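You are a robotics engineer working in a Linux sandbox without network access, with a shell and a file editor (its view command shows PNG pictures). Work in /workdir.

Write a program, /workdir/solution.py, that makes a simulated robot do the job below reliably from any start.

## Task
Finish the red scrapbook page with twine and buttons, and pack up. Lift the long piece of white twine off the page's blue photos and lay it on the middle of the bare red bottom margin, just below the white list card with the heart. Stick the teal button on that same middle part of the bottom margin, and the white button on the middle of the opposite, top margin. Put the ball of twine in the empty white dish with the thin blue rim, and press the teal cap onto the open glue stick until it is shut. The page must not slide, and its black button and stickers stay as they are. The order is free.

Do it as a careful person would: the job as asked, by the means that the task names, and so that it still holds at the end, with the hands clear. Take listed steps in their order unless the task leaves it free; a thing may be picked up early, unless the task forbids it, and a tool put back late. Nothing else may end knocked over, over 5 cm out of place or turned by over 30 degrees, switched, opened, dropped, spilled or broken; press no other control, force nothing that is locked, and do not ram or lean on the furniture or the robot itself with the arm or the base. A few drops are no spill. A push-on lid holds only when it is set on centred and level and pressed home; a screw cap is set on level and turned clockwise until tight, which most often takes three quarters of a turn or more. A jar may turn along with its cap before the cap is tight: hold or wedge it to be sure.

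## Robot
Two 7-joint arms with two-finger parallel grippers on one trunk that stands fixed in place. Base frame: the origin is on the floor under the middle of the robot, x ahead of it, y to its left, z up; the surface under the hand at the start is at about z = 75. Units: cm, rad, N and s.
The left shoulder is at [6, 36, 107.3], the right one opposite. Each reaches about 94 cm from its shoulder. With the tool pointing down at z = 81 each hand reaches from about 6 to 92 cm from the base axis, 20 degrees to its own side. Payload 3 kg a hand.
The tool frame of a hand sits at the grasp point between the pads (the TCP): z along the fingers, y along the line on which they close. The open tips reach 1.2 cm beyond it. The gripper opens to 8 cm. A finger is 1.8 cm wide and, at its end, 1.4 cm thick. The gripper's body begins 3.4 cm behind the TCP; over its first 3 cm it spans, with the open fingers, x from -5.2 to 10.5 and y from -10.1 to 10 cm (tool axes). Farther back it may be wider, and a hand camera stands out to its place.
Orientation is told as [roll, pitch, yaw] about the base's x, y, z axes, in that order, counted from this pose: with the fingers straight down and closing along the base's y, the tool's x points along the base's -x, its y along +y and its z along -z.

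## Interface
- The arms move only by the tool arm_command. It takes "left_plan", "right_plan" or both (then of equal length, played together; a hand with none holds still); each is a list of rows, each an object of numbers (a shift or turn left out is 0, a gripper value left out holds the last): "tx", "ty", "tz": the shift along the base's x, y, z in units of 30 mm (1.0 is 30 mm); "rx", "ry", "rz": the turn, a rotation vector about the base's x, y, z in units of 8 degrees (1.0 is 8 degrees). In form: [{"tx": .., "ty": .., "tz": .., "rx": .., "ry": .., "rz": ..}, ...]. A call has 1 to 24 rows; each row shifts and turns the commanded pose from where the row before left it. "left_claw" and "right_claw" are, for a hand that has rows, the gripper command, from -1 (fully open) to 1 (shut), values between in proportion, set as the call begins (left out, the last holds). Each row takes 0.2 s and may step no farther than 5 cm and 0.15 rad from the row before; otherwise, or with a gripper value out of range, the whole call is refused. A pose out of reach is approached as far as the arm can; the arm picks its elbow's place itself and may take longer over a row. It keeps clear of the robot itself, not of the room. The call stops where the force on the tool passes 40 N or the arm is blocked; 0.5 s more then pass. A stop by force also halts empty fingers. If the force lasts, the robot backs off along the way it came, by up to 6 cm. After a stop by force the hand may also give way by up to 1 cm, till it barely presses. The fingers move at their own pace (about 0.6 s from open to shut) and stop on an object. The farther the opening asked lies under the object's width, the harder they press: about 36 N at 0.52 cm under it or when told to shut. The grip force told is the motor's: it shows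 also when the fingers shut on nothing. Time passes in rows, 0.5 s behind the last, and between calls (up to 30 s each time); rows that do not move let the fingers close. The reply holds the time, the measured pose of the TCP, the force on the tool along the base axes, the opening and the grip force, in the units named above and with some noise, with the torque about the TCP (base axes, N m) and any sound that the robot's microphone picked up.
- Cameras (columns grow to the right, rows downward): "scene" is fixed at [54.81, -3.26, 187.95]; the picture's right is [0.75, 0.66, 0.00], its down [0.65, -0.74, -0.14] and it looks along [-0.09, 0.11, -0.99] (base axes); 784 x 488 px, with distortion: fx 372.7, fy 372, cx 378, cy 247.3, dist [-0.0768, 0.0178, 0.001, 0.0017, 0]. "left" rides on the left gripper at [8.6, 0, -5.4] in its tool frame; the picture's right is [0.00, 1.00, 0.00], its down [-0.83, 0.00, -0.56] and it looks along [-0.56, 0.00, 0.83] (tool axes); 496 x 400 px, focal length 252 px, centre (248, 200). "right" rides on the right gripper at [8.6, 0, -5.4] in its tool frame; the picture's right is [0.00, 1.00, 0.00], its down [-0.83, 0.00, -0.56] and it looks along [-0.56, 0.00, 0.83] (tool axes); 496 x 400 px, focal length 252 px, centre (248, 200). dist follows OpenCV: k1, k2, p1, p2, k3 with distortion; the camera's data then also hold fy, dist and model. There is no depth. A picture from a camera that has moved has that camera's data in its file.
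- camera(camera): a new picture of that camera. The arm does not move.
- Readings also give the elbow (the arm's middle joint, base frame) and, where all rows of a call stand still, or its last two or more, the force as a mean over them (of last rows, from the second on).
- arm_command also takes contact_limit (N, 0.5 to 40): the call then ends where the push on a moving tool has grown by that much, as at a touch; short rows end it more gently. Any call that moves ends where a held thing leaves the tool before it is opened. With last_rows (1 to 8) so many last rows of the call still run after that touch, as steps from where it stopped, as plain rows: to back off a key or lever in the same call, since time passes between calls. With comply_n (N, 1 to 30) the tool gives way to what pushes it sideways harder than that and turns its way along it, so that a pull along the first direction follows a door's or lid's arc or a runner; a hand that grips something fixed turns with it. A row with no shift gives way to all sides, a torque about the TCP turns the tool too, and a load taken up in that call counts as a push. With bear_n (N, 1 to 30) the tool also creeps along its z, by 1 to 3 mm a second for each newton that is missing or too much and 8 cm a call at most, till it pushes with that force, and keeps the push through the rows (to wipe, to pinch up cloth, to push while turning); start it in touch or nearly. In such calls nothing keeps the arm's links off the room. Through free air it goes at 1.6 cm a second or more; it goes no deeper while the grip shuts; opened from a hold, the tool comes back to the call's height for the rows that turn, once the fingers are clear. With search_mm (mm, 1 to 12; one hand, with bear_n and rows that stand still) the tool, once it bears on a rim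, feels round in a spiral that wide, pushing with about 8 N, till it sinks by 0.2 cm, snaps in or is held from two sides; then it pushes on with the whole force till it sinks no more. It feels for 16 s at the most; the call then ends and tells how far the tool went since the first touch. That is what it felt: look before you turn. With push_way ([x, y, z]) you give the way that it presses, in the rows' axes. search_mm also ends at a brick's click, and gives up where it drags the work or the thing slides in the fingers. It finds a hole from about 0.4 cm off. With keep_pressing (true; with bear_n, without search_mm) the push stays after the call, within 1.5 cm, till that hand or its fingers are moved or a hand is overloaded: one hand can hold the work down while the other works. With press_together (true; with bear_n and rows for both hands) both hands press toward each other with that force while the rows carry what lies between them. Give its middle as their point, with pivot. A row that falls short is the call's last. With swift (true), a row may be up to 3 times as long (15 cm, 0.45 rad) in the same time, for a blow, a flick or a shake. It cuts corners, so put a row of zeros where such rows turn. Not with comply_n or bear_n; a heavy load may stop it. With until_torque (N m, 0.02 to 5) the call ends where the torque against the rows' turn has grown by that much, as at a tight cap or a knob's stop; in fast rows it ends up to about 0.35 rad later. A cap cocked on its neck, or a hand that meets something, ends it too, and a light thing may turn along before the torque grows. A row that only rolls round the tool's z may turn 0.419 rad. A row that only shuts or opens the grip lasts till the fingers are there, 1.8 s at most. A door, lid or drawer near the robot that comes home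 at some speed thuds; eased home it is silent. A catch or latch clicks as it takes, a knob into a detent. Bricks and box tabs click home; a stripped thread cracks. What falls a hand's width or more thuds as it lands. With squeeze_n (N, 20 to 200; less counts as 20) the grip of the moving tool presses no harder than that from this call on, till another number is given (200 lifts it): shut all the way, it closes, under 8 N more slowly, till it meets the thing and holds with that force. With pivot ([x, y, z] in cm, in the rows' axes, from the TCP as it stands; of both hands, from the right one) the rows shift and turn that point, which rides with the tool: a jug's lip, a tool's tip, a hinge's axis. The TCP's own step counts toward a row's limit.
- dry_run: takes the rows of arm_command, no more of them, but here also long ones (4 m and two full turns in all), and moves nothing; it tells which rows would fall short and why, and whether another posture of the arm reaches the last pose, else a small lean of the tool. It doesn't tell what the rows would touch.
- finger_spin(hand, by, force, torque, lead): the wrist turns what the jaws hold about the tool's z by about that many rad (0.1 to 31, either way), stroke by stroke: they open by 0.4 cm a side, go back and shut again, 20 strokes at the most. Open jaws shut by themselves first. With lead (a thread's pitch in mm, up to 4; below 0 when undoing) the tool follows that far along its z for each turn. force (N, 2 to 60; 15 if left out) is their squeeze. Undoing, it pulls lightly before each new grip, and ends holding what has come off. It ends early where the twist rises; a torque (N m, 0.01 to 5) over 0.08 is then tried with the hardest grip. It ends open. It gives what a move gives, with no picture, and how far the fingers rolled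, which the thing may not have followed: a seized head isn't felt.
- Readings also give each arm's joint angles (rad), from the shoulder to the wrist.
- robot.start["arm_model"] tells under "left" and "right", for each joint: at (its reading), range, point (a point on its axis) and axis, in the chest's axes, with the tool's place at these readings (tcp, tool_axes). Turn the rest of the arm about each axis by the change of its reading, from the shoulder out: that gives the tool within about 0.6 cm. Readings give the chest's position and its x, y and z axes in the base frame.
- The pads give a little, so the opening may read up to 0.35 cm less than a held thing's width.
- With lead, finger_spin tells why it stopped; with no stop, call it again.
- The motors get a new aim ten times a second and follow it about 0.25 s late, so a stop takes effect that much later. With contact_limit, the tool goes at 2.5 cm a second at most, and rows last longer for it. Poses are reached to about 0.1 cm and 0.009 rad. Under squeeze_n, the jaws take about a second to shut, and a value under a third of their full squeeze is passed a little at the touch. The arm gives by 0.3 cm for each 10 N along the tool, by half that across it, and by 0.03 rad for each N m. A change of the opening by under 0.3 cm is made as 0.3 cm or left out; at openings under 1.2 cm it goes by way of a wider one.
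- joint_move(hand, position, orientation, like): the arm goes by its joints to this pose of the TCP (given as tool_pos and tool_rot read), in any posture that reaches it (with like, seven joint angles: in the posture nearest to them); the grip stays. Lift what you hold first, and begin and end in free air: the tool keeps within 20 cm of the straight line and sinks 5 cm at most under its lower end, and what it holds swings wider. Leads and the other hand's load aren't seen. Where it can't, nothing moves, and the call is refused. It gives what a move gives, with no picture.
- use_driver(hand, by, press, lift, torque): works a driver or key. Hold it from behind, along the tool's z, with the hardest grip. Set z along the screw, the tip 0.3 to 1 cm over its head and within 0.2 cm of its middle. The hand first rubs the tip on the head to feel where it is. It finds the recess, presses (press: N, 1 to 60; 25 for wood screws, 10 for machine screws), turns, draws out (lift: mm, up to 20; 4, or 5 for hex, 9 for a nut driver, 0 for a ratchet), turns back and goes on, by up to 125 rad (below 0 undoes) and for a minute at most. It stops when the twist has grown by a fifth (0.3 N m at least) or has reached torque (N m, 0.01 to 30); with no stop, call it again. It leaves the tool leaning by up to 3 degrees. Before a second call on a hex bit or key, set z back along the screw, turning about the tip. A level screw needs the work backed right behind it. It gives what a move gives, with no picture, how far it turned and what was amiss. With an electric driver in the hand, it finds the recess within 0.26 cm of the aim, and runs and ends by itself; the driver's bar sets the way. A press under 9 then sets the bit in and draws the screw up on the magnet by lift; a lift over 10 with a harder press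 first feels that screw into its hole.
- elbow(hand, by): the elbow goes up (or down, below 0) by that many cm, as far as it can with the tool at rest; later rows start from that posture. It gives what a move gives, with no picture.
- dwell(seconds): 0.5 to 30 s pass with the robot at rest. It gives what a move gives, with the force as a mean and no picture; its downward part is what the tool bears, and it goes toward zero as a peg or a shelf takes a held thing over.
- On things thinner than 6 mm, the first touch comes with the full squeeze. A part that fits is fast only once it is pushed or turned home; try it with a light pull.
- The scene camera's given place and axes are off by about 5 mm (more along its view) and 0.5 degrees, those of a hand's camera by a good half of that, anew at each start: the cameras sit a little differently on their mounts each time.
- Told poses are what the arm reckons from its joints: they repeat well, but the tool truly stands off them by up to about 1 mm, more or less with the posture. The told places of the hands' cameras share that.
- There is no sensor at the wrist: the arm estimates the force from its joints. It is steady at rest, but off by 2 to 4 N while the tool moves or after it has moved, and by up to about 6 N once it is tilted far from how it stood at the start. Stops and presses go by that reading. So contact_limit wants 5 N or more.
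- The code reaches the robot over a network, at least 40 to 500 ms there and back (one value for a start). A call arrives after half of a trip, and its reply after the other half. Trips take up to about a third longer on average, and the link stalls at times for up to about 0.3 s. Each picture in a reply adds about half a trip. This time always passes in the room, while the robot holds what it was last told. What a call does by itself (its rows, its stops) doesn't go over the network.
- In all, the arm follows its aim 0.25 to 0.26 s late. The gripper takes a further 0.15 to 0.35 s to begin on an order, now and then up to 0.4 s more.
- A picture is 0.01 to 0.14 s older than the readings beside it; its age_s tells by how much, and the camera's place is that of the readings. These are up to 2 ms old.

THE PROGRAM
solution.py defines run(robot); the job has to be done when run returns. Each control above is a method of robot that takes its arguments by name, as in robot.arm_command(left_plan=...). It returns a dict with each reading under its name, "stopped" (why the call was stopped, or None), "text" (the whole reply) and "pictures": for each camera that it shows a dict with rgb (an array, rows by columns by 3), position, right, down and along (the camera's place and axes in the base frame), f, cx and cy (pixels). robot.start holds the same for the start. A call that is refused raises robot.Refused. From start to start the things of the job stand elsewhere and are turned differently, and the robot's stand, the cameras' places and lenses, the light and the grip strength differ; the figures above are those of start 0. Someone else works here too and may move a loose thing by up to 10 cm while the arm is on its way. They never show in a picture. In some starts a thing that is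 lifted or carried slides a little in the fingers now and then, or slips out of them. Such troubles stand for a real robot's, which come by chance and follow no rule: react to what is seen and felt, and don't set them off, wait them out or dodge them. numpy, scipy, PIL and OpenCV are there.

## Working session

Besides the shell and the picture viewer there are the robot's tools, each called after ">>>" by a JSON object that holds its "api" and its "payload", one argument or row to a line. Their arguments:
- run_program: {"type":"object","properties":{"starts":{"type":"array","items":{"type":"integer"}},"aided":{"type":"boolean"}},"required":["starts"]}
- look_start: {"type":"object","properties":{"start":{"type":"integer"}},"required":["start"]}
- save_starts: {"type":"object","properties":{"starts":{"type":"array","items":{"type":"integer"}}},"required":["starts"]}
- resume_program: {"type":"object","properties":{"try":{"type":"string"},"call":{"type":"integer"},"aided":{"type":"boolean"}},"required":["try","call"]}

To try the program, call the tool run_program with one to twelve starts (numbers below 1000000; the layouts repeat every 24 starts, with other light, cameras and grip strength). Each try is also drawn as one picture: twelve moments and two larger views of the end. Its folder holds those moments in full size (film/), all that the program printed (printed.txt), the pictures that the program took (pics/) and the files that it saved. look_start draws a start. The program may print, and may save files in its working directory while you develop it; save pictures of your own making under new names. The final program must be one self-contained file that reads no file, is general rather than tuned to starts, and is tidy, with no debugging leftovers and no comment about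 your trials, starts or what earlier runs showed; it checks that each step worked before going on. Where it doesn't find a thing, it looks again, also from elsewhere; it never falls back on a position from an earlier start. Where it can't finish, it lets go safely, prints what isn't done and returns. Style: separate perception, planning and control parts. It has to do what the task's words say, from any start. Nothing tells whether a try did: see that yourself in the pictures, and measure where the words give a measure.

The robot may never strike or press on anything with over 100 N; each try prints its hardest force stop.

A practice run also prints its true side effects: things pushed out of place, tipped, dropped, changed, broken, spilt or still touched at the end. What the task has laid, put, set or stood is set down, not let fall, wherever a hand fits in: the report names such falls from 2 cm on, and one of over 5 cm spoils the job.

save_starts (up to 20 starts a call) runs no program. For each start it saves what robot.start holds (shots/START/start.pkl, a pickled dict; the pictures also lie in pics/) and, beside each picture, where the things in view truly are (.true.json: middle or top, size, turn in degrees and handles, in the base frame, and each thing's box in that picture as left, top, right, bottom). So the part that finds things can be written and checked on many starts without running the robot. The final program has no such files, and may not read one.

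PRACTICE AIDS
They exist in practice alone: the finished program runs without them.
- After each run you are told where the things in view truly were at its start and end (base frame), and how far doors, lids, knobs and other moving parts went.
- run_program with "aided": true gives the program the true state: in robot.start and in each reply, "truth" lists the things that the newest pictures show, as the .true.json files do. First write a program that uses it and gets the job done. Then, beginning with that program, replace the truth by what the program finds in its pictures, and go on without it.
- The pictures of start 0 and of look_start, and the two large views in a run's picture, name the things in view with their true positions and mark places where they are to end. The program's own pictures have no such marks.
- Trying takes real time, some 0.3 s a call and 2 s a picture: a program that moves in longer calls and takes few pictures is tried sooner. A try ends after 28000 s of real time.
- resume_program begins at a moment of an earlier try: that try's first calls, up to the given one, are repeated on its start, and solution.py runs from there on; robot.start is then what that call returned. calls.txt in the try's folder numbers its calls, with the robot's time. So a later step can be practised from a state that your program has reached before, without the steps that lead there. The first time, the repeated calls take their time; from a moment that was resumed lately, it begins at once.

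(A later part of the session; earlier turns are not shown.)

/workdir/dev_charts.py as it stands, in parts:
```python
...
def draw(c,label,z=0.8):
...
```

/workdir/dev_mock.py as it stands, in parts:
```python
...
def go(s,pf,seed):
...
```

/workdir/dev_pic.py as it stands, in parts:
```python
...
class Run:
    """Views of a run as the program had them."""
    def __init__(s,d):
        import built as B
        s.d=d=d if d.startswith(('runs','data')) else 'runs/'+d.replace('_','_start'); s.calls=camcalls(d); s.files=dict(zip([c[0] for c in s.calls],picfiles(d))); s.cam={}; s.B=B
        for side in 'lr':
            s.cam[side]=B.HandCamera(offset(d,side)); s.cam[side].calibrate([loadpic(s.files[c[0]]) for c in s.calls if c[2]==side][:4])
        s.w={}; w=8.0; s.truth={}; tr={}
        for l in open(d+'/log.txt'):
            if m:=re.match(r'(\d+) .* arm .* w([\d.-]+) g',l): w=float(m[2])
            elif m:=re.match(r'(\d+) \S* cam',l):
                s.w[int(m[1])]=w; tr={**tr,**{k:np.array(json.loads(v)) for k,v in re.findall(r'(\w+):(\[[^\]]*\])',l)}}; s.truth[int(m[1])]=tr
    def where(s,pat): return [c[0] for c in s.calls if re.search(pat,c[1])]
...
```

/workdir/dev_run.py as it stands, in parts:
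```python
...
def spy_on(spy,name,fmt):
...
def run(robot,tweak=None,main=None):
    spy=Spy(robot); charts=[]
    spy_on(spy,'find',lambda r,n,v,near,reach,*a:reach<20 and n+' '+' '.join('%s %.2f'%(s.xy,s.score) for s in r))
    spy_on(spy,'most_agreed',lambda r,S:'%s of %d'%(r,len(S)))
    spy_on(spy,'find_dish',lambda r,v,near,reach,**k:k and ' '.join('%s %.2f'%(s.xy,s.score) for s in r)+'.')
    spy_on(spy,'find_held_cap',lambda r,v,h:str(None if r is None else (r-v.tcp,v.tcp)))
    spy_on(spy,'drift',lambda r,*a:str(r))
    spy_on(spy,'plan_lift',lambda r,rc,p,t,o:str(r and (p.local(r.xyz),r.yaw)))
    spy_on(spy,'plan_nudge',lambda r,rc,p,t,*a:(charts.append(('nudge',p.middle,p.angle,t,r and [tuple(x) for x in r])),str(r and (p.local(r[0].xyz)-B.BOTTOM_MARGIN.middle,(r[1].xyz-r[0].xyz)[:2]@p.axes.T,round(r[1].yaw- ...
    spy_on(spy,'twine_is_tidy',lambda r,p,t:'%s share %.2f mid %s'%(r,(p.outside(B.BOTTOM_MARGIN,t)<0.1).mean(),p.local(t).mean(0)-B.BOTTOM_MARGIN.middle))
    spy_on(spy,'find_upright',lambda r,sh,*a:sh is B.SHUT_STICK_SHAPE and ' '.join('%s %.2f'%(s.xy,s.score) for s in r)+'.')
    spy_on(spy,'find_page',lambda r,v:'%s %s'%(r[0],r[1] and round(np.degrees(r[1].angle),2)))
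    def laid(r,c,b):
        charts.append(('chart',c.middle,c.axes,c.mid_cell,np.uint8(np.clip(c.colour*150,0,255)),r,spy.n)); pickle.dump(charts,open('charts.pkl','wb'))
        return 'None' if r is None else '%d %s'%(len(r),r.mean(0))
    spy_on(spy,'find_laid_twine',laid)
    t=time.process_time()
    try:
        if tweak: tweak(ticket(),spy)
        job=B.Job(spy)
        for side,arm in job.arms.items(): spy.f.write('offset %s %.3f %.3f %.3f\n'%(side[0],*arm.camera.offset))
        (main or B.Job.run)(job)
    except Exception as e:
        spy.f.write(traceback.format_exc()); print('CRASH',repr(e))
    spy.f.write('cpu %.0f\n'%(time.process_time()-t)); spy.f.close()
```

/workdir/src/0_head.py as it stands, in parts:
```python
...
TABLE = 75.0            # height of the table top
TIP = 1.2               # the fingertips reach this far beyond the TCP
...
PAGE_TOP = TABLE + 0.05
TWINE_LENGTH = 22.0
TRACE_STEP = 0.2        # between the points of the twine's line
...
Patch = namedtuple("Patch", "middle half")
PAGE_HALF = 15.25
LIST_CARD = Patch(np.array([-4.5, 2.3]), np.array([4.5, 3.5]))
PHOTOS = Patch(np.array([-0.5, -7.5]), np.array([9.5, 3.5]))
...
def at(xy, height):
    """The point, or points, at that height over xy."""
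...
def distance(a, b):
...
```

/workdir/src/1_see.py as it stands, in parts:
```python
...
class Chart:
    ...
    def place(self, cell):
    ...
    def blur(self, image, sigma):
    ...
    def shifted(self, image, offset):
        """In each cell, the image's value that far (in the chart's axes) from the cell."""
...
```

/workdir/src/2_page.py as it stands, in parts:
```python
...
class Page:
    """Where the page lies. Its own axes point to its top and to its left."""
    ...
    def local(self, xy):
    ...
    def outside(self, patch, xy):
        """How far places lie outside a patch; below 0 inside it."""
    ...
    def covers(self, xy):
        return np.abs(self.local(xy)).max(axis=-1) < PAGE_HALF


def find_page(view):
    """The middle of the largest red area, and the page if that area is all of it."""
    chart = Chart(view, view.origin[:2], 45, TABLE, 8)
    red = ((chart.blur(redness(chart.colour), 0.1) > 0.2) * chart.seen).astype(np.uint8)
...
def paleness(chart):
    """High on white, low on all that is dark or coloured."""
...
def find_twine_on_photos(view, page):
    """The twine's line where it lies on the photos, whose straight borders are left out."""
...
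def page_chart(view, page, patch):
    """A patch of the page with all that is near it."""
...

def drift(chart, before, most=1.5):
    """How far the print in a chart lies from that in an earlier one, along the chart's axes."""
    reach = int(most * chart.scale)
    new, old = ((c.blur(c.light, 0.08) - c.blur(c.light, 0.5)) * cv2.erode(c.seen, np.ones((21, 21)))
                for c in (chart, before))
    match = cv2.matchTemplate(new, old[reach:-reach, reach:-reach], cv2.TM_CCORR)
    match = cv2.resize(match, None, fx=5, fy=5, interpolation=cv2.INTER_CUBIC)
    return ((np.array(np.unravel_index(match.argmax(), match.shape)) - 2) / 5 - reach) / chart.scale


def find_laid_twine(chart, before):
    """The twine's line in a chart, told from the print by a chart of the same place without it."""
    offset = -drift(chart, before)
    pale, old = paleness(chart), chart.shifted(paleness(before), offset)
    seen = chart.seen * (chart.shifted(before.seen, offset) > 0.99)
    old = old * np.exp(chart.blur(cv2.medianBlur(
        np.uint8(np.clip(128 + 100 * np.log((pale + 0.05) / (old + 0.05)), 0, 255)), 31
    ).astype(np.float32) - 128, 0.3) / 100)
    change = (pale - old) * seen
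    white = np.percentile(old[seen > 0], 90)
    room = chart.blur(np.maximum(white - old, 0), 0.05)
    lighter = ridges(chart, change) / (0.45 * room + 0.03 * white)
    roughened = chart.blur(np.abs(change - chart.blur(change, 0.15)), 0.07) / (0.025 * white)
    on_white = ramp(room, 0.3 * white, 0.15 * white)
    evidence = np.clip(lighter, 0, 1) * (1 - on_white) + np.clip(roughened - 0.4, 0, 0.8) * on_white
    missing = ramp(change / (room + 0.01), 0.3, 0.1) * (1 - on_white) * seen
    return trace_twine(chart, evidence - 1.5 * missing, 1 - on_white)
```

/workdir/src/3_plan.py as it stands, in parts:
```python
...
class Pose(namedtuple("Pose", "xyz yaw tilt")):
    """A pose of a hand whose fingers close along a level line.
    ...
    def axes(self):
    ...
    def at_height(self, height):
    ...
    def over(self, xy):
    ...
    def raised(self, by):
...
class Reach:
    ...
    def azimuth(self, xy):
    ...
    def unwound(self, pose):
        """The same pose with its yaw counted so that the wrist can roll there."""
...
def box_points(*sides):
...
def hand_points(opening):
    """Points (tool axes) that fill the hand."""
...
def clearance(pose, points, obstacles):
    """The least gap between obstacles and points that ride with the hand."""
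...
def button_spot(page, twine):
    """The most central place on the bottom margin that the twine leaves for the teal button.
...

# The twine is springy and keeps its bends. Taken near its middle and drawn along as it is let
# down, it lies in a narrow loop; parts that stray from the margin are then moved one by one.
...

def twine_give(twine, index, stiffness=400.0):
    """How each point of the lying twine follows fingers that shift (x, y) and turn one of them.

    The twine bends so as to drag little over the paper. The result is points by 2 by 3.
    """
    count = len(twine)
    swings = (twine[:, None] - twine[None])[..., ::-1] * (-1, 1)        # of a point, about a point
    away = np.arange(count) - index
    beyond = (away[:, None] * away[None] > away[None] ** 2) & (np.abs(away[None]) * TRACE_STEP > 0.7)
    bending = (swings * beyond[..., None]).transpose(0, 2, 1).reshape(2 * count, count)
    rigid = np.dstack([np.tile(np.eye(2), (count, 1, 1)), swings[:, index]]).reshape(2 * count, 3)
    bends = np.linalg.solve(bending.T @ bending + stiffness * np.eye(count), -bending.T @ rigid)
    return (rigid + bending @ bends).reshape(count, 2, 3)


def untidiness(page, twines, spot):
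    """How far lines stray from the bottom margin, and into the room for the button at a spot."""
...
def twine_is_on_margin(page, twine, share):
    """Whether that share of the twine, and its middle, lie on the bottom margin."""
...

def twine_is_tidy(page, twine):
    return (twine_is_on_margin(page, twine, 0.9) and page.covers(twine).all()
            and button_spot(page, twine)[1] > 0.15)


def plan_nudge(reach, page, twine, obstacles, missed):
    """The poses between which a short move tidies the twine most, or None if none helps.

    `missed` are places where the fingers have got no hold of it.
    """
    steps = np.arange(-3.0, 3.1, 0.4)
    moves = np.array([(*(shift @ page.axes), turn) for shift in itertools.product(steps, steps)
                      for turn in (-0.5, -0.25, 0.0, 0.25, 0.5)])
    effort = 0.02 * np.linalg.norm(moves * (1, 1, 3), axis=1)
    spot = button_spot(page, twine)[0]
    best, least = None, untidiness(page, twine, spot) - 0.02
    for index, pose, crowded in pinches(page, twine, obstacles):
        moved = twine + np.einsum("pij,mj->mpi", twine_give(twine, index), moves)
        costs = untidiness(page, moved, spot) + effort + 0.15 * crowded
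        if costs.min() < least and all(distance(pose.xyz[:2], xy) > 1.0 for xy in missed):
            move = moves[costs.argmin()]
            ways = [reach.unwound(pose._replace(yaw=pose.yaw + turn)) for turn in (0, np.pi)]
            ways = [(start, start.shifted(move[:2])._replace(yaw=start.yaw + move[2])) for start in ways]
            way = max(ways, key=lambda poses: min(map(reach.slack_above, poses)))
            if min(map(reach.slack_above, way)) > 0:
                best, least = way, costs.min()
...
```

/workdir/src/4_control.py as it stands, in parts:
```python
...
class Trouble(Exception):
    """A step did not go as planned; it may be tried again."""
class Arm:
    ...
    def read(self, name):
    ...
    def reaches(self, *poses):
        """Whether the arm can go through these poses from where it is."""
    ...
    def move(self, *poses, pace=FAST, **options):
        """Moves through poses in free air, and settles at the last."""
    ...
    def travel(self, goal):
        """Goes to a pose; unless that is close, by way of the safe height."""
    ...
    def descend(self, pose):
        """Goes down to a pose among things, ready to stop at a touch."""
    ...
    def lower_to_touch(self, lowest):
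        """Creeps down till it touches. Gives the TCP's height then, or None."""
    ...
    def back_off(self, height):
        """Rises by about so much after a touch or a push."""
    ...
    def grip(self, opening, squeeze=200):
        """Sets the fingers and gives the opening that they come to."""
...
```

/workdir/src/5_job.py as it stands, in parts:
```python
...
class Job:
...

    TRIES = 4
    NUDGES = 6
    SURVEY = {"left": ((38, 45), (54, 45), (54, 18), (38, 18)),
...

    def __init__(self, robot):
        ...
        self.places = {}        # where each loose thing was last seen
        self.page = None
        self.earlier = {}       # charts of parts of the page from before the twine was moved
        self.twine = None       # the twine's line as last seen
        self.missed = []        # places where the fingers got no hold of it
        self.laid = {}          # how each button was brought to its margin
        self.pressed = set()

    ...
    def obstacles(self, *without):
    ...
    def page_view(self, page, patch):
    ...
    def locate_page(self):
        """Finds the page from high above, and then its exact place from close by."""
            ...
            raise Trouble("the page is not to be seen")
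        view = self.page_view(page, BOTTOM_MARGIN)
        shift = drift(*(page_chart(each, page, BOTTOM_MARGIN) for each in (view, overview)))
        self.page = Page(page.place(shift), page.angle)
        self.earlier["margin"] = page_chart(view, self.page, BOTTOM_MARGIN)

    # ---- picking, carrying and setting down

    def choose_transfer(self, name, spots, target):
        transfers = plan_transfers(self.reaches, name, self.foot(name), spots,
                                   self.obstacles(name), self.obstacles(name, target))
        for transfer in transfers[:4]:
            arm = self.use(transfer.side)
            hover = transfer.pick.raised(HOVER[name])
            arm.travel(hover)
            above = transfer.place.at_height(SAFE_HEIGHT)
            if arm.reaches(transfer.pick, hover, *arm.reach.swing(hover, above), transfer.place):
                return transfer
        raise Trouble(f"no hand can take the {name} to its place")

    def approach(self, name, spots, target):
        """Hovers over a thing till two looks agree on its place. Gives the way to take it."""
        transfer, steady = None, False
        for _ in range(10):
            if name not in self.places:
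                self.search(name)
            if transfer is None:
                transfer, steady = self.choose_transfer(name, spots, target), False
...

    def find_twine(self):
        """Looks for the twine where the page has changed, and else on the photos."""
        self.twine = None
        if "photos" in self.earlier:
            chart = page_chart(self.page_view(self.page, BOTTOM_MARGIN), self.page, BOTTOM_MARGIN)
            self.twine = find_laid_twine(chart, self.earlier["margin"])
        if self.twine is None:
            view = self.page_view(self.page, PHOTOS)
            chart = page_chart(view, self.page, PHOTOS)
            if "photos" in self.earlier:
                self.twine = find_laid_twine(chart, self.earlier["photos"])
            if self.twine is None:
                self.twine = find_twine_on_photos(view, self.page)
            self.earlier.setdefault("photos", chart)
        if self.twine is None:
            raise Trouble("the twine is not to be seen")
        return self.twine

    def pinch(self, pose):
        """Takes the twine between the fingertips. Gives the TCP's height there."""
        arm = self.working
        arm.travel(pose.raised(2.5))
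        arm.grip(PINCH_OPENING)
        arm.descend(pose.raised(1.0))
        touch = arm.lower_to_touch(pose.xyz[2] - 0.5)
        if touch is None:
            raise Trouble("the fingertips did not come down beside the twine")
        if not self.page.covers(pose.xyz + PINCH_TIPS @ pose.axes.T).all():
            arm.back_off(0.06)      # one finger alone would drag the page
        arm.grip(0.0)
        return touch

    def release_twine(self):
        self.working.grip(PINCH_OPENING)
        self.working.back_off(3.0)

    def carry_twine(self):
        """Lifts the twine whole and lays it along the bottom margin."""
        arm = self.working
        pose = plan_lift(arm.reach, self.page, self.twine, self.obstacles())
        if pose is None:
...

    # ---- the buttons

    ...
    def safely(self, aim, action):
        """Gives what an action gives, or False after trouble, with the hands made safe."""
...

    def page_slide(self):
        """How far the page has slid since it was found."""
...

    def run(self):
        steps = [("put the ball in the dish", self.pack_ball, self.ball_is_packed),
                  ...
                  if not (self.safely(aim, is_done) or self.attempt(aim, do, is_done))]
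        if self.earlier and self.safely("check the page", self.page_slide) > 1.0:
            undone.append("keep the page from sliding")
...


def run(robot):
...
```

```bash
cd /workdir
python - <<'E'
import re
def sub(f,a,b):
    s=open(f).read(); assert s.count(a)==1,(f,a,s.count(a)); open(f,'w').write(s.replace(a,b))
def between(f,a,b,new):
    s=open(f).read(); i=s.index(a); j=s.index(b,i) if b else len(s); open(f,'w').write(s[:i]+new+s[j:])
H,P,C,J,S,G='src/0_head.py','src/3_plan.py','src/4_control.py','src/5_job.py','src/1_see.py','src/2_page.py'
between(H,'LIST_CARD =','\n\ndef at(','''LIST_CARD = Patch(np.array([-4.8, 2.0]), np.array([5.1, 3.7]))
PHOTOS = Patch(np.array([-0.5, -7.5]), np.array([9.5, 3.5]))
BOTTOM_MARGIN = Patch(np.array([-12.95, 1.3]), np.array([2.2, 5.5]))
TOP_MARGIN = Patch(np.array([13.15, -2.25]), np.array([1.6, 6.0]))
LAYERS = [(Patch(np.zeros(2), np.full(2, PAGE_HALF)), PAGE_TOP), (LIST_CARD, TABLE + 0.2),
          (Patch(np.array([-0.9, -8.8]), np.array([10.3, 6.45])), TABLE + 0.4)]     # the photos' mat
KEEP_OFF = [Patch(np.array([-0.05, -11.2]), np.array([2.1, 2.7])),      # the ticket sticker
            Patch(np.array([-7.8, 4.0]), np.array([1.6, 1.6])),         # the black button
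            Patch(np.array([-5.4, 5.6]), np.array([2.3, 4.9]))]         # the short piece of twine
''')
sub(G,'''        return np.abs(self.local(xy)).max(axis=-1) < PAGE_HALF
''','''        return np.abs(self.local(xy)).max(axis=-1) < PAGE_HALF

    def level(self, xy):
        """The height of the topmost layer of paper at these places, or of the table."""
        return np.max([np.where(self.outside(patch, xy) < 0, top, TABLE) for patch, top in LAYERS], axis=0)
''')
between(G,'def drift(','def find_laid_twine','''def drift(chart, before):
    """How far the print in a chart lies from that in an earlier one, along the chart's axes.

    Gives None if the two do not match.
    """
    reach = int(1.5 * chart.scale)
    new, old = ((c.blur(c.light, 0.08) - c.blur(c.light, 0.5)) * cv2.erode(c.seen, np.ones((21, 21)))
                for c in (chart, before))
    match = cv2.matchTemplate(new, old[reach:-reach, reach:-reach], cv2.TM_CCORR_NORMED)
    match = cv2.resize(match, None, fx=5, fy=5, interpolation=cv2.INTER_CUBIC)
    peak = np.array(np.unravel_index(match.argmax(), match.shape))
    return ((peak - 2) / 5 - reach) / chart.scale if match.max() > 0.4 else None


''')
sub(G,'''    offset = -drift(chart, before)
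    pale, old = paleness(chart), chart.shifted(paleness(before), offset)
    seen = chart.seen * (chart.shifted(before.seen, offset) > 0.99)
''','''    offset = drift(chart, before)
    if offset is None:
        return None
    pale, old = paleness(chart), chart.shifted(paleness(before), -offset)
    seen = chart.seen * (chart.shifted(before.seen, -offset) > 0.99)
''')
sub(G,'''    roughened = chart.blur(np.abs(change - chart.blur(change, 0.15)), 0.07) / (0.025 * white)
''','''    rough, printed = (np.abs(image - chart.blur(image, 0.15)) for image in (change, old))
    roughened = chart.blur(rough, 0.07) / (0.02 * white + 0.6 * chart.blur(printed, 0.15))
''')
between(P,'# The twine is springy','def twine_give','''# The twine is springy and keeps its bends: a long straight leg and a hook. Taken by the hook and
# drawn along as it is let down, it comes to lie in that shape again, its leg along the margin.
# Each row: how far from the hook's end it is taken, how far along the margin it is drawn, where it
# is let go (across and along, from the margin's middle), and its heading there on the page.
LAYS = np.array([(2.4, 5.0, 1.2, 1.8, -1.6), (6.8, 2.0, 0.7, 3.8, -1.0)])
LAY_START = (-0.9, -9.0)
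FROM_END = 2.4
PINCH_OPENING = 1.0
PINCH_TIP = box_points((-0.8, 0.8), (0.4, 2.0), (TIP, TIP))


def hook_last(twine):
    """The twine's line from its straight leg to its hook; and 1 if that curls right, else -1."""
    leg = min(int(9.0 / TRACE_STEP), len(twine) - 1)
    if distance(twine[0], twine[leg]) < distance(twine[-1], twine[-1 - leg]):
        twine = twine[::-1]
    angles = np.unwrap(np.arctan2(*np.diff(twine[::3], axis=0).T[::-1]))
    return twine, 1 if angles[-3:].mean() < angles[:3].mean() else -1


def pinches(page, twine, obstacles):
    """Where both fingertips get down to the paper that the twine lies on, clear of all else.

    Gives the point's index and the pose there.
    """
    for index in range(4, len(twine) - 4):
        xy, along = twine[index - 2:index + 3].mean(axis=0), twine[index + 4] - twine[index - 4]
        level = page.level(xy)
        pose = Pose(at(xy, level + TIP), np.arctan2(along[1], along[0]), 0.0)
        tips = pose.xyz + np.array([PINCH_TIP, PINCH_TIP * (1, -1, 1)]) @ pose.axes.T
        lengthwise, aside = np.abs((twine - xy) @ pose.axes[:2, :2]).T
        if ((page.level(tips).max(axis=1) == level).all()
                and min(page.outside(patch, tips).min() for patch in KEEP_OFF) > 0.1
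                and not ((lengthwise < 1.0) & (aside > 0.4) & (aside < 2.1)).any()
                and clearance(pose, hand_points(PINCH_OPENING), obstacles) > 0.2):
            yield index, pose


def lay_route(page, from_end, curl):
    """The poses that lay the hanging twine along the bottom margin."""
    drawn, across, along, angle = (np.interp(from_end, LAYS[:, 0], column) for column in LAYS.T[1:])
    hanging = TWINE_LENGTH - from_end - 3.0
    stations = ((*LAY_START, hanging + 2.0), (*LAY_START, hanging), (LAY_START[0] + 0.5, drawn, 3.5),
                (across, along, 0.7), (across, along, 0.25))
    return [Pose(at(page.place(BOTTOM_MARGIN.middle + (up, curl * left)), TABLE + TIP + height),
                 page.angle + curl * angle, 0.0) for up, left, height in stations]


def twine_side(reaches, page):
    """The arm that gets both to the photos and along the bottom margin."""
    def slack(side):
        places = [page.place(PHOTOS.middle)] + [pose.xyz for pose in lay_route(page, FROM_END, 1)]
        return min(reaches[side].slack(Pose(at(xy, TABLE + TIP), reaches[side].azimuth(xy), 0.0))
                   for xy in places)

    return max(("right", "left"), key=lambda side: min(slack(side), 2.0))


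def either_way(reach, poses, obstacles):
    """These poses, or all of them half a turn round, whichever suits the arm; None if neither does."""
    def merit(way):
        room = min(clearance(pose, hand_points(PINCH_OPENING), obstacles) for pose in way)
        return min(*map(reach.slack_above, way), 4 * (room - 0.2))

    best = max(([reach.unwound(pose._replace(yaw=pose.yaw + turn)) for pose in poses]
                for turn in (0, np.pi)), key=merit)
    return best if merit(best) > 0 else None


def plan_lay(reach, page, twine, obstacles):
    """The pose that pinches the twine and the poses that then lay it, or None."""
    twine, curl = hook_last(twine)
    options = [((len(twine) - 1 - index) * TRACE_STEP, pose) for index, pose in pinches(page, twine, obstacles)]
    ways = (either_way(reach, [pose] + lay_route(page, from_end, curl), obstacles)
            for from_end, pose in sorted(options, key=lambda option: abs(option[0] - FROM_END)))
    return next(filter(None, ways), None)


''')
between(P,'def twine_is_tidy',None,'''def twine_is_tidy(page, twine):
    return (twine_is_on_margin(page, twine, 0.8) and page.covers(twine).mean() > 0.95
            and button_spot(page, twine)[1] > 0.15)


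def plan_nudge(reach, page, twine, obstacles):
    """The two poses between which a short move tidies the twine most, or None if none helps."""
    steps = np.arange(-3.0, 3.1, 0.4)
    moves = np.array([(*(shift @ page.axes), turn) for shift in itertools.product(steps, steps)
                      for turn in (-0.5, -0.25, 0.0, 0.25, 0.5)])
    effort = 0.02 * np.linalg.norm(moves * (1, 1, 3), axis=1)
    spot = button_spot(page, twine)[0]
    best, least = None, untidiness(page, twine, spot) - 0.02
    for index, pose in list(pinches(page, twine, obstacles))[::2]:
        moved = twine + np.einsum("pij,mj->mpi", twine_give(twine, index), moves)
        costs = untidiness(page, moved, spot) + effort
        if costs.min() < least:
            *shift, turn = moves[costs.argmin()]
            way = either_way(reach, [pose, pose.shifted(shift)._replace(yaw=pose.yaw + turn)], obstacles)
            if way and abs(way[1].yaw - way[0].yaw) < np.pi:
                best, least = way, costs.min()
    return best


''')
# job
sub(J,"NUDGES = 6","NUDGES = 3")
sub(J,'''        self.missed = []        # places where the fingers got no hold of it
''','')
sub(J,'''        self.page = None
''','''        self.page = None
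        self.page_home = None   # where its middle was first seen
''')
between(J,'        view = self.page_view(page, BOTTOM_MARGIN)','    # ---- picking','''        view = self.page_view(page, BOTTOM_MARGIN)
        shift = drift(*(page_chart(each, page, BOTTOM_MARGIN) for each in (view, overview)))
        if shift is None:
            raise Trouble("the page does not show from close by")
        self.page = Page(page.place(shift), page.angle)
        if self.page_home is None:
            self.page_home = self.page.middle
            self.earlier["margin"] = page_chart(view, self.page, BOTTOM_MARGIN)
        return view

    def track_page(self):
        """Makes sure of the page's place. Gives a view of its bottom margin."""
        if self.page is None:
            return self.locate_page()
        view = self.page_view(self.page, BOTTOM_MARGIN)
        shift = drift(page_chart(view, self.page, BOTTOM_MARGIN), self.earlier["margin"])
        if shift is None:
            return self.locate_page()
        self.page = Page(self.page.place(shift), self.page.angle)
        return view

    def page_has_stayed(self):
        self.track_page()
        return distance(self.page.middle, self.page_home) < 1.0

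''')
between(J,'    def find_twine(self):','    # ---- the buttons','''    def find_twine(self):
        """Looks for the twine where the page has changed, and else on the photos."""
        self.twine = None
        view = self.track_page()
        if "photos" in self.earlier:
            self.twine = find_laid_twine(page_chart(view, self.page, BOTTOM_MARGIN), self.earlier["margin"])
        if self.twine is None:
            view = self.page_view(self.page, PHOTOS)
            chart = page_chart(view, self.page, PHOTOS)
            if "photos" in self.earlier:
                self.twine = find_laid_twine(chart, self.earlier["photos"])
            if self.twine is None:
                self.twine = find_twine_on_photos(view, self.page)
            self.earlier.setdefault("photos", chart)
        if self.twine is None:
            raise Trouble("the twine is not to be seen")
        return self.twine

    def pinch(self, pose):
        """Takes the twine between the fingertips."""
        arm = self.working
        arm.travel(pose.raised(2.5))
        arm.grip(PINCH_OPENING)
        arm.descend(pose.raised(0.7))
        touch = arm.lower_to_touch(pose.xyz[2] - 0.5)
        if touch is None or touch > pose.xyz[2] + 0.3:
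            raise Trouble("the fingertips did not come down beside the twine")
        arm.grip(0.0)

    def release_twine(self):
        self.working.grip(PINCH_OPENING)
        self.working.back_off(3.0)

    def carry_twine(self):
        """Lifts the twine whole and lays it along the bottom margin."""
        arm = self.working
        way = plan_lay(arm.reach, self.page, self.twine, self.obstacles())
        if way is None:
            raise Trouble("the fingers do not get at the twine")
        pinch, over, *laying = way
        self.pinch(pinch)
        arm.move(pinch.at_height(over.xyz[2]), pace=1.5)
        arm.move(over, pace=arm.CARRY)
        arm.move(*laying, pace=arm.SLOW)
        self.release_twine()

    def nudge_twine(self, start, goal):
        """Moves a part of the twine a little way, close above the page."""
        self.pinch(start)
        self.working.move(start.raised(0.5), goal.raised(0.5), goal.raised(0.25), pace=0.4)
        self.release_twine()

    def twine_is_laid(self):
        return twine_is_on_margin(self.page, self.find_twine(), 0.7) if self.page else False

    def lay_twine(self):
        twine = self.find_twine()
        if self.page.outside(BOTTOM_MARGIN, twine).mean() > 0.5:
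            self.carry_twine()
            twine = self.find_twine()
        for _ in range(self.NUDGES):
            if twine_is_tidy(self.page, twine) or self.page.outside(BOTTOM_MARGIN, twine).mean() > 0.5:
                return
            way = plan_nudge(self.working.reach, self.page, twine, self.obstacles())
            if way is None:
                return
            self.nudge_twine(*way)
            twine = self.find_twine()

''')
between(J,'    def page_slide(self):','    def run(self):','')
sub(J,'''        if self.earlier and self.safely("check the page", self.page_slide) > 1.0:''','''        if not self.safely("check the page", self.page_has_stayed):''')
sub(J,"return twine_is_on_margin(self.page, self.find_twine(), 0.7) if self.page else False","twine = self.find_twine()\n        return twine_is_on_margin(self.page, twine, 0.7)")
s=open('dev_run.py').read()
s=s.replace("spy_on(spy,'plan_lift',lambda r,rc,p,t,o:str(r and (p.local(r.xyz),r.yaw)))","spy_on(spy,'plan_lay',lambda r,rc,p,t,o:str(r and (p.local(r[0].xyz),round(r[0].yaw,2),p.local(r[-1].xyz)-B.BOTTOM_MARGIN.middle,round(r[-1].yaw,2))))")
open('dev_run.py','w').write(s)
E
./dev_build.sh; cat > /tmp/t2.py <<'E'
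import sys; sys.path.insert(0,'/workdir')
from dev_pic import *; import built as B, numpy as np, time
from dev_charts import draw
np.set_printoptions(precision=2,suppress=True)
ims=[]
for name,ix in [a.split(':') for a in sys.argv[1:]]:
    r=Run(name)
    for n0 in r.where('locate_page/look_down_on'):
        ov=r.view(n0); m,page=B.find_page(ov)
        if page: break
    v=r.view(r.where('locate_page/page_view')[0]); sh=B.drift(*(B.page_chart(e,page,B.BOTTOM_MARGIN) for e in (v,ov)))
    page=B.Page(page.place(sh),page.angle); before=B.page_chart(v,page,B.BOTTOM_MARGIN)
    ns=[n for n in r.where('find_twine/(track_page/)?page_view') if B.distance(r.view(n).origin,v.origin)<1.5]
    for i in map(int,ix.split(',')):
        c=B.page_chart(r.view(ns[i]),page,B.BOTTOM_MARGIN); line=B.find_laid_twine(c,before)
        if line is not None:
            tw,curl=B.hook_last(line); print(name,i,sh,len(line),'curl',curl,'A',page.local(tw[0])-B.BOTTOM_MARGIN.middle,'pinches e',np.round([(len(tw)-1-i)*.2 for i,_ in B.pinches(page,tw,[])][::-4],1))
        ims.append(draw(('c',c.middle,c.axes,c.mid_cell,np.uint8(np.clip(c.colour*150,0,255)),line,ns[i]),name))
while len(ims)%4: ims.append(ims[0]*0)
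cv2.imwrite('view/a.png',np.vstack([np.hstack(ims[i:i+4]) for i in range(0,len(ims),4)]))
E
sed -i "s/for side in 'lr':/for side in sorted({c[2] for c in s.calls}):/" dev_pic.py; python /tmp/t2.py 020_93:0,-1 020_73:0 020_83:0 020_92:0 020_89:0 022_0:0 022_1:0
```

```text
020_93 0 [ 0.07 -0.18] 92 curl -1 A [-2.42  5.54] pinches e [ 2.6  3.4  6.4 13.2 16.8]
020_93 -1 [ 0.07 -0.18] 57 curl -1 A [2.12 4.96] pinches e [ 0.8  1.6  2.4  3.2  4.   4.8  5.6  6.4  7.2  8.   8.8  9.6 10.4]
020_73 0 [-0.23  0.34] 113 curl 1 A [-8.46 -2.29] pinches e [ 6.8  7.6 15.4 17.2 18.  18.8 19.6 20.4 21.2]
020_83 0 [-0.14  0.18] 114 curl -1 A [-2.54 -5.04] pinches e [ 9.4 10.2 11.  11.8 12.6 15.8 16.6 17.4 18.2 20.4 21.2]
020_92 0 [-0.06 -0.22] 110 curl -1 A [-7.92 -2.34] pinches e [ 0.8  1.6  2.4  3.2 13.4 14.2 15.  15.8 17.6 18.4 19.2 20.  20.8]
020_89 0 [0.01 0.03] 110 curl 1 A [ 8.17 -1.29] pinches e [ 0.8  1.6  2.4  3.2  4.   4.8  5.6  6.4 14.2]
022_0 0 [ 0.03 -0.19] 110 curl 1 A [-3.24 -7.92] pinches e [ 4.8  5.6  6.4 11.2 12.  12.8 13.6 14.4 15.2]
022_1 0 [0.23 0.09] 111 curl 1 A [-0.81 -7.17] pinches e [ 4.8  5.6 13.2 14.  14.8 15.6 16.4 17.2 18.  18.8 19.6 20.4 21.2]
```

View /workdir/view/a.png

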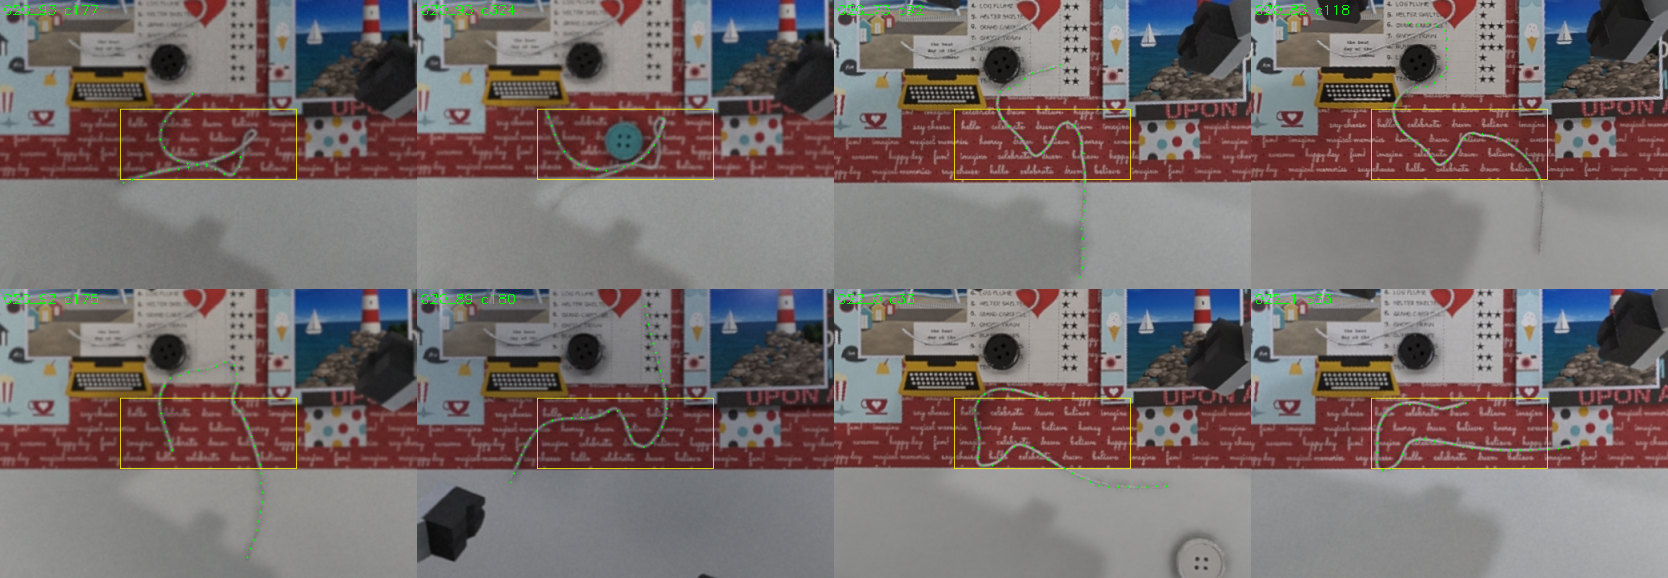

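```bash
cd /workdir && python dev_log.py 020_83 28 62 | cut -c1-230; cat runs/020_start83/printed.txt; cat dev_mock.py | head -70
```

```text
28 approach/look cam l 
 find ball [42.65 6.44] 1.00
29 approach/travel l3 t60.9 p[42.88 6.33 85.12] F[-0.7 -0.4 0.1] w7.99
30 approach/look cam l 
 find ball [42.64 6.45] 1.00
31 pick_up/descend l18 {cl8.0} t65.3 p[42.84 6.32 79.03] F[-0.8 -0.8 1.8] w7.99
32 pick_up/grip l1 {sq20, 1.0} t66.9 p[42.84 6.32 79.01] F[-0.9 -0.9 1.7] w6.17
33 pick_up/carry l8 t69.1 p[42.84 6.33 83.07] F[-1. -0.8 -2.9] w6.07
34 pick_up/carry l19 t71.2 p[40.95 21.06 83.19] F[-0.1 0. -1.4] w5.02 STOP stopped in row 9 (left hand): the held thing left the tool; the commanded pose is now the measured one
35 put_back/carry l3 t72.4 p[40.95 21.08 83.07] F[-0.2 0. -0.7] w1.32
36 withdraw/grip l1 {sq200, 0.42} t73.7 p[40.95 21.08 83.07] F[-0.2 0.1 -0.7] w2.38
37 withdraw/back_off l12 t76.7 p[40.95 21.07 89.99] F[-2.1 -0.5 -1.4] w2.38
38 go_to_rest/travel l13 t79.9 p[37.97 50.04 108.28] F[0.2 -0.7 -1.2] w2.38
39 look_down_on/travel l11 t82.7 p[38.13 34.57 82.08] F[-1.3 -0.3 -1.9] w2.38
40 look_down_on/grip l1 {sq200, -1.0} t84.3 p[38.13 34.56 82.09] F[-1.3 -0.5 -1.9] w7.95
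41 look_down_on/look cam l ball[41.8,15.9,78.3]
 find dish [32.71 34.84] 1.00
42 choose_transfer/travel l10 t87.1 p[41.12 20.96 85.13] F[-0.9 -0.5 0.8] w7.95
43 choose_transfer/reaches dry l5 every row is in reach
44 approach/grip l1 {sq200, -1.0} t88.0 p[41.12 20.96 85.14] F[-1. -0.5 0.6] w7.95
45 approach/look cam l 
 find ball
46 look_down_on/travel l8 t90.4 p[42.52 18.35 91.79] F[-1.7 1. -1.4] w7.95
47 look_down_on/look cam l 
48 look_down_on/travel l7 t92.5 p[50. 26.85 91.72] F[-1.7 -0.3 -0.6] w7.95
49 look_down_on/look cam l 
50 look_down_on/travel l8 t94.9 p[49.23 10.88 91.72] F[-1.6 0.6 -0.9] w7.95
51 look_down_on/look cam l 
 most_agreed [42.01 15.92] of 4
52 choose_transfer/travel l8 t98.4 p[42.22 15.9 85.06] F[-0.2 -0.7 0.8] w7.95
53 choose_transfer/reaches dry l5 every row is in reach
54 approach/grip l1 {sq200, -1.0} t99.3 p[42.22 15.89 85.07] F[-0.1 -0.5 0.9] w7.95
55 approach/look cam l 
 find ball [41.88 15.94] 1.00
56 approach/travel l3 t100.7 p[42.11 15.76 85.13] F[0. -0.3 0.] w7.95
57 approach/look cam l 
 find ball [41.87 15.92] 1.00
58 pick_up/descend l18 {cl8.0} t105.0 p[42.16 15.86 79.08] F[-0.5 -0.4 0.5] w7.95
59 pick_up/grip l1 {sq20, 1.0} t106.6 p[42.15 15.85 79.08] F[-0.4 -0.3 0.6] w6.34
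60 pick_up/carry l8 t108.8 p[42.08 15.68 83.07] F[-1. 0. -1.2] w6.07
61 pick_up/carry l14 t112.2 p[32.96 34.84 83.13] F[-0.1 0.1 -1.7] w5.97
62 pack_ball/look cam l ball[32.6,34.8,82.2]
 find_dish [32.73 34.85] 1.00.
To put the ball in the dish: the left hand did not get to [33.  34.8 83.1]: stopped in row 9 (left hand): the held thing left the tool; the commanded pose is now the measured one.
In getting clear: the ball slipped out of the fingers.
All done.
"""Control-flow smoke test: kinematic robot, perception replaced by the truth, random failures."""
import sys,pickle,numpy as np,built as B
from scipy.spatial.transform import Rotation as Ro
from dev_truth import key
def go(s,pf,seed):
    rng=np.random.default_rng(seed); k=key(s); d=k['bm'][:2]-[56.8,5.4]; k.setdefault('cap',np.r_[d+[42,-24],0])
    W={n:k[n.split()[0]][:2].copy() for n in B.SIZES}; P=B.Page(d+[69.6,3.0],np.radians(-5)); bad=lambda:rng.random()<pf
    class Rob:
        class Refused(Exception): pass
        def __init__(r):
            r.start=pickle.load(open(f'shots/{s}/start.pkl','rb')); r.st=dict(r.start); r.held=None; r.n=0; r.t=0
        def arm_command(r,**kw):
            r.n+=1; side='left' if 'left_plan' in kw else 'right'; rows=kw[side+'_plan']; assert 1<=len(rows)<=24; r.t+=0.2*len(rows)+0.8
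            p=np.array(r.st[side+'_tool_pos'],float); R=Ro.from_euler('xyz',r.st[side+'_tool_rot']); stop=None
            for w in rows:
                dp=3*np.array([w.get(a,0) for a in('tx','ty','tz')]); dr=np.radians(8*np.array([w.get(a,0) for a in('rx','ry','rz')]))
                assert np.linalg.norm(dp)<=5 and np.linalg.norm(dr)<=0.15,(dp,dr)
                p=p+dp; R=Ro.from_rotvec(dr)*R
                floor={'ball':79.9,'cap':84.25 if B.distance(p[:2],W['stick'])<1 else 78}.get(r.held,76.9 if r.st[side+'_grip_width']<0.1 else 76.5 if R.as_matrix()[2,2]<0.97 else 76.25)
                if kw.get('contact_limit')==5 and p[2]<floor: stop='touch'; break
            if r.held and r.held!='x': W[r.held]=p[:2].copy()
            if r.held and rng.random()<pf/5: r.held=None; r.st[side+'_grip_width']=0; stop='slipped'
            if side+'_claw' in kw:
                assert -1<=kw[side+'_claw']<=1; w=(1-kw[side+'_claw'])*4; r.held=None
                if w==0 and p[2]<80:
                    for n in B.GRASPS:
                        if B.distance(W[n],p[:2])<1.5: r.held=n; w=B.GRASPS[n].width
                r.st[side+'_grip_width']=w
            r.st.update({side+'_tool_pos':p,side+'_tool_rot':R.as_euler('xyz'),'stopped':stop,'text':''}); return dict(r.st)
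        def dry_run(r,**kw): return {'text':'fall short' if bad() else 'ok'}
        def joint_move(r,hand,position,orientation,like): r.st.update({hand+'_tool_pos':position,hand+'_tool_rot':orientation}); return dict(r.st)
        def camera(r,camera):
            r.n+=1; r.t+=0.5; T=B.tool_axes(Ro.from_euler('xyz',r.st[camera+'_tool_rot'])); p=dict(r.start['pictures'][camera]); ax=B.HandCamera.SEAT_AXES@T.T
            p.update(position=r.st[camera+'_tool_pos']+T@B.HandCamera.SEAT,right=ax[0],down=ax[1],along=ax[2]); return {'pictures':{camera:p}}
    see=lambda n,near,reach:[] if bad() or B.distance(W[n],near)>reach else [B.Sighting(W[n].copy(),1.0)]
    B.find=lambda n,v,near,reach,*a,**k:see(n,near,reach); B.find_dish=lambda v,near,reach,**k:see('dish',near,reach); B.find_upright=lambda sh,v,near,reach:see('stick',near,reach)
    B.find_held_cap=lambda v,f:None if bad() else f; B.find_page=lambda v:(None,None) if bad() else (P.middle,P); B.drift=lambda *a:np.zeros(2)
    t=np.arange(110)*0.2; tw=lambda:P.place(B.BOTTOM_MARGIN.middle+rng.normal(0,0.7,2)+np.c_[1.4*np.sin(t/3.6),4.6*np.cos(t/3.6)])
    B.find_laid_twine=lambda *a:None if bad() else tw(); B.find_twine_on_photos=lambda *a:None if bad() else P.place(np.c_[8-t*0.8,-6+0*t])
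    r=Rob(); B.run(r); print('start',s,'calls',r.n,'time %.0f'%r.t)
if __name__=='__main__':
    for s in sys.argv[2:]: go(int(s),float(sys.argv[1]),int(s))
```

```bash
cd /workdir && python - <<'E'
s=open('dev_mock.py').read()
s=s.replace("B.find_twine_on_photos=lambda *a:None if bad() else P.place(np.c_[8-t*0.8,-6+0*t])","B.find_twine_on_photos=lambda *a:None if bad() else P.place(J0)")
s=s.replace("def go(s,pf,seed):","K=np.array([(7.2,-6.5),(-1.5,-6.1),(-2.7,-6.4),(-3.2,-8.2),(-4.2,-8.6),(-5.5,-5.0),(-4.8,-3.8),(-2.3,-2.3)]); L=np.r_[0,np.cumsum(B.distance(K[1:],K[:-1]))]; J0=np.array([np.interp(np.arange(0,L[-1],0.2),L,c) for c in K.T]).T\ndef go(s,pf,seed):")
s=s.replace("76.5 if R.as_matrix()[2,2]<0.97 else 76.25)","76.5 if R.as_matrix()[2,2]<0.97 else float(P.level(p[:2]))+1.22)")
open('dev_mock.py','w').write(s)
E
time python dev_mock.py 0 0 1 8 13 2>&1 | tail -20; python dev_mock.py 0.1 2 5 | tail -20
cat > solution.py <<'E'
import sys; sys.path.insert(0,'/workdir')
import numpy as np, dev_run, built as B
V=[(2.4,5.0,1.4,2.0,-1.57,-1.0),(2.4,5.0,1.0,1.5,-1.57,-0.9),(2.4,6.0,1.0,1.5,-1.57,-0.9),(2.4,6.0,0.8,1.5,-1.9,-0.7),(2.4,6.5,1.0,2.5,-1.75,-0.7),(2.4,6.0,0.6,1.0,-1.57,-0.9),
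   (4.0,4.5,1.2,3.5,-1.57,-0.8),(4.0,5.0,1.0,3.0,-1.8,-0.8),(6.8,2.0,0.5,4.0,-1.05,-1.2),(6.8,2.5,0.7,4.0,-0.8,-0.7),(6.8,3.0,0.6,4.0,-0.7,-0.4),(6.0,3.0,1.0,3.8,-0.9,-0.7)]
def tweak(n,spy):
    v=V[n%len(V)]; B.FROM_END=v[0]; B.LAY_START=(v[5],-9.0); spy.f.write(f'variant {v}\n')
    B.LAYS=np.array([v[:5],B.LAYS[1]] if v[0]<5 else [B.LAYS[0],v[:5]])
def run(robot): dev_run.run(robot,tweak)
E
rm -rf /tmp/tickets/*
```

```text
All done.
start 0 calls 174 time 390
All done.
start 1 calls 178 time 404
All done.
start 8 calls 169 time 381
All done.
start 13 calls 164 time 365
All done.
start 2 calls 200 time 447
To stick on the teal button: the teal button does not lie on its margin.
All done.
start 5 calls 219 time 483
real	0m5.495s
user	0m6.421s
sys	0m0.157s
```

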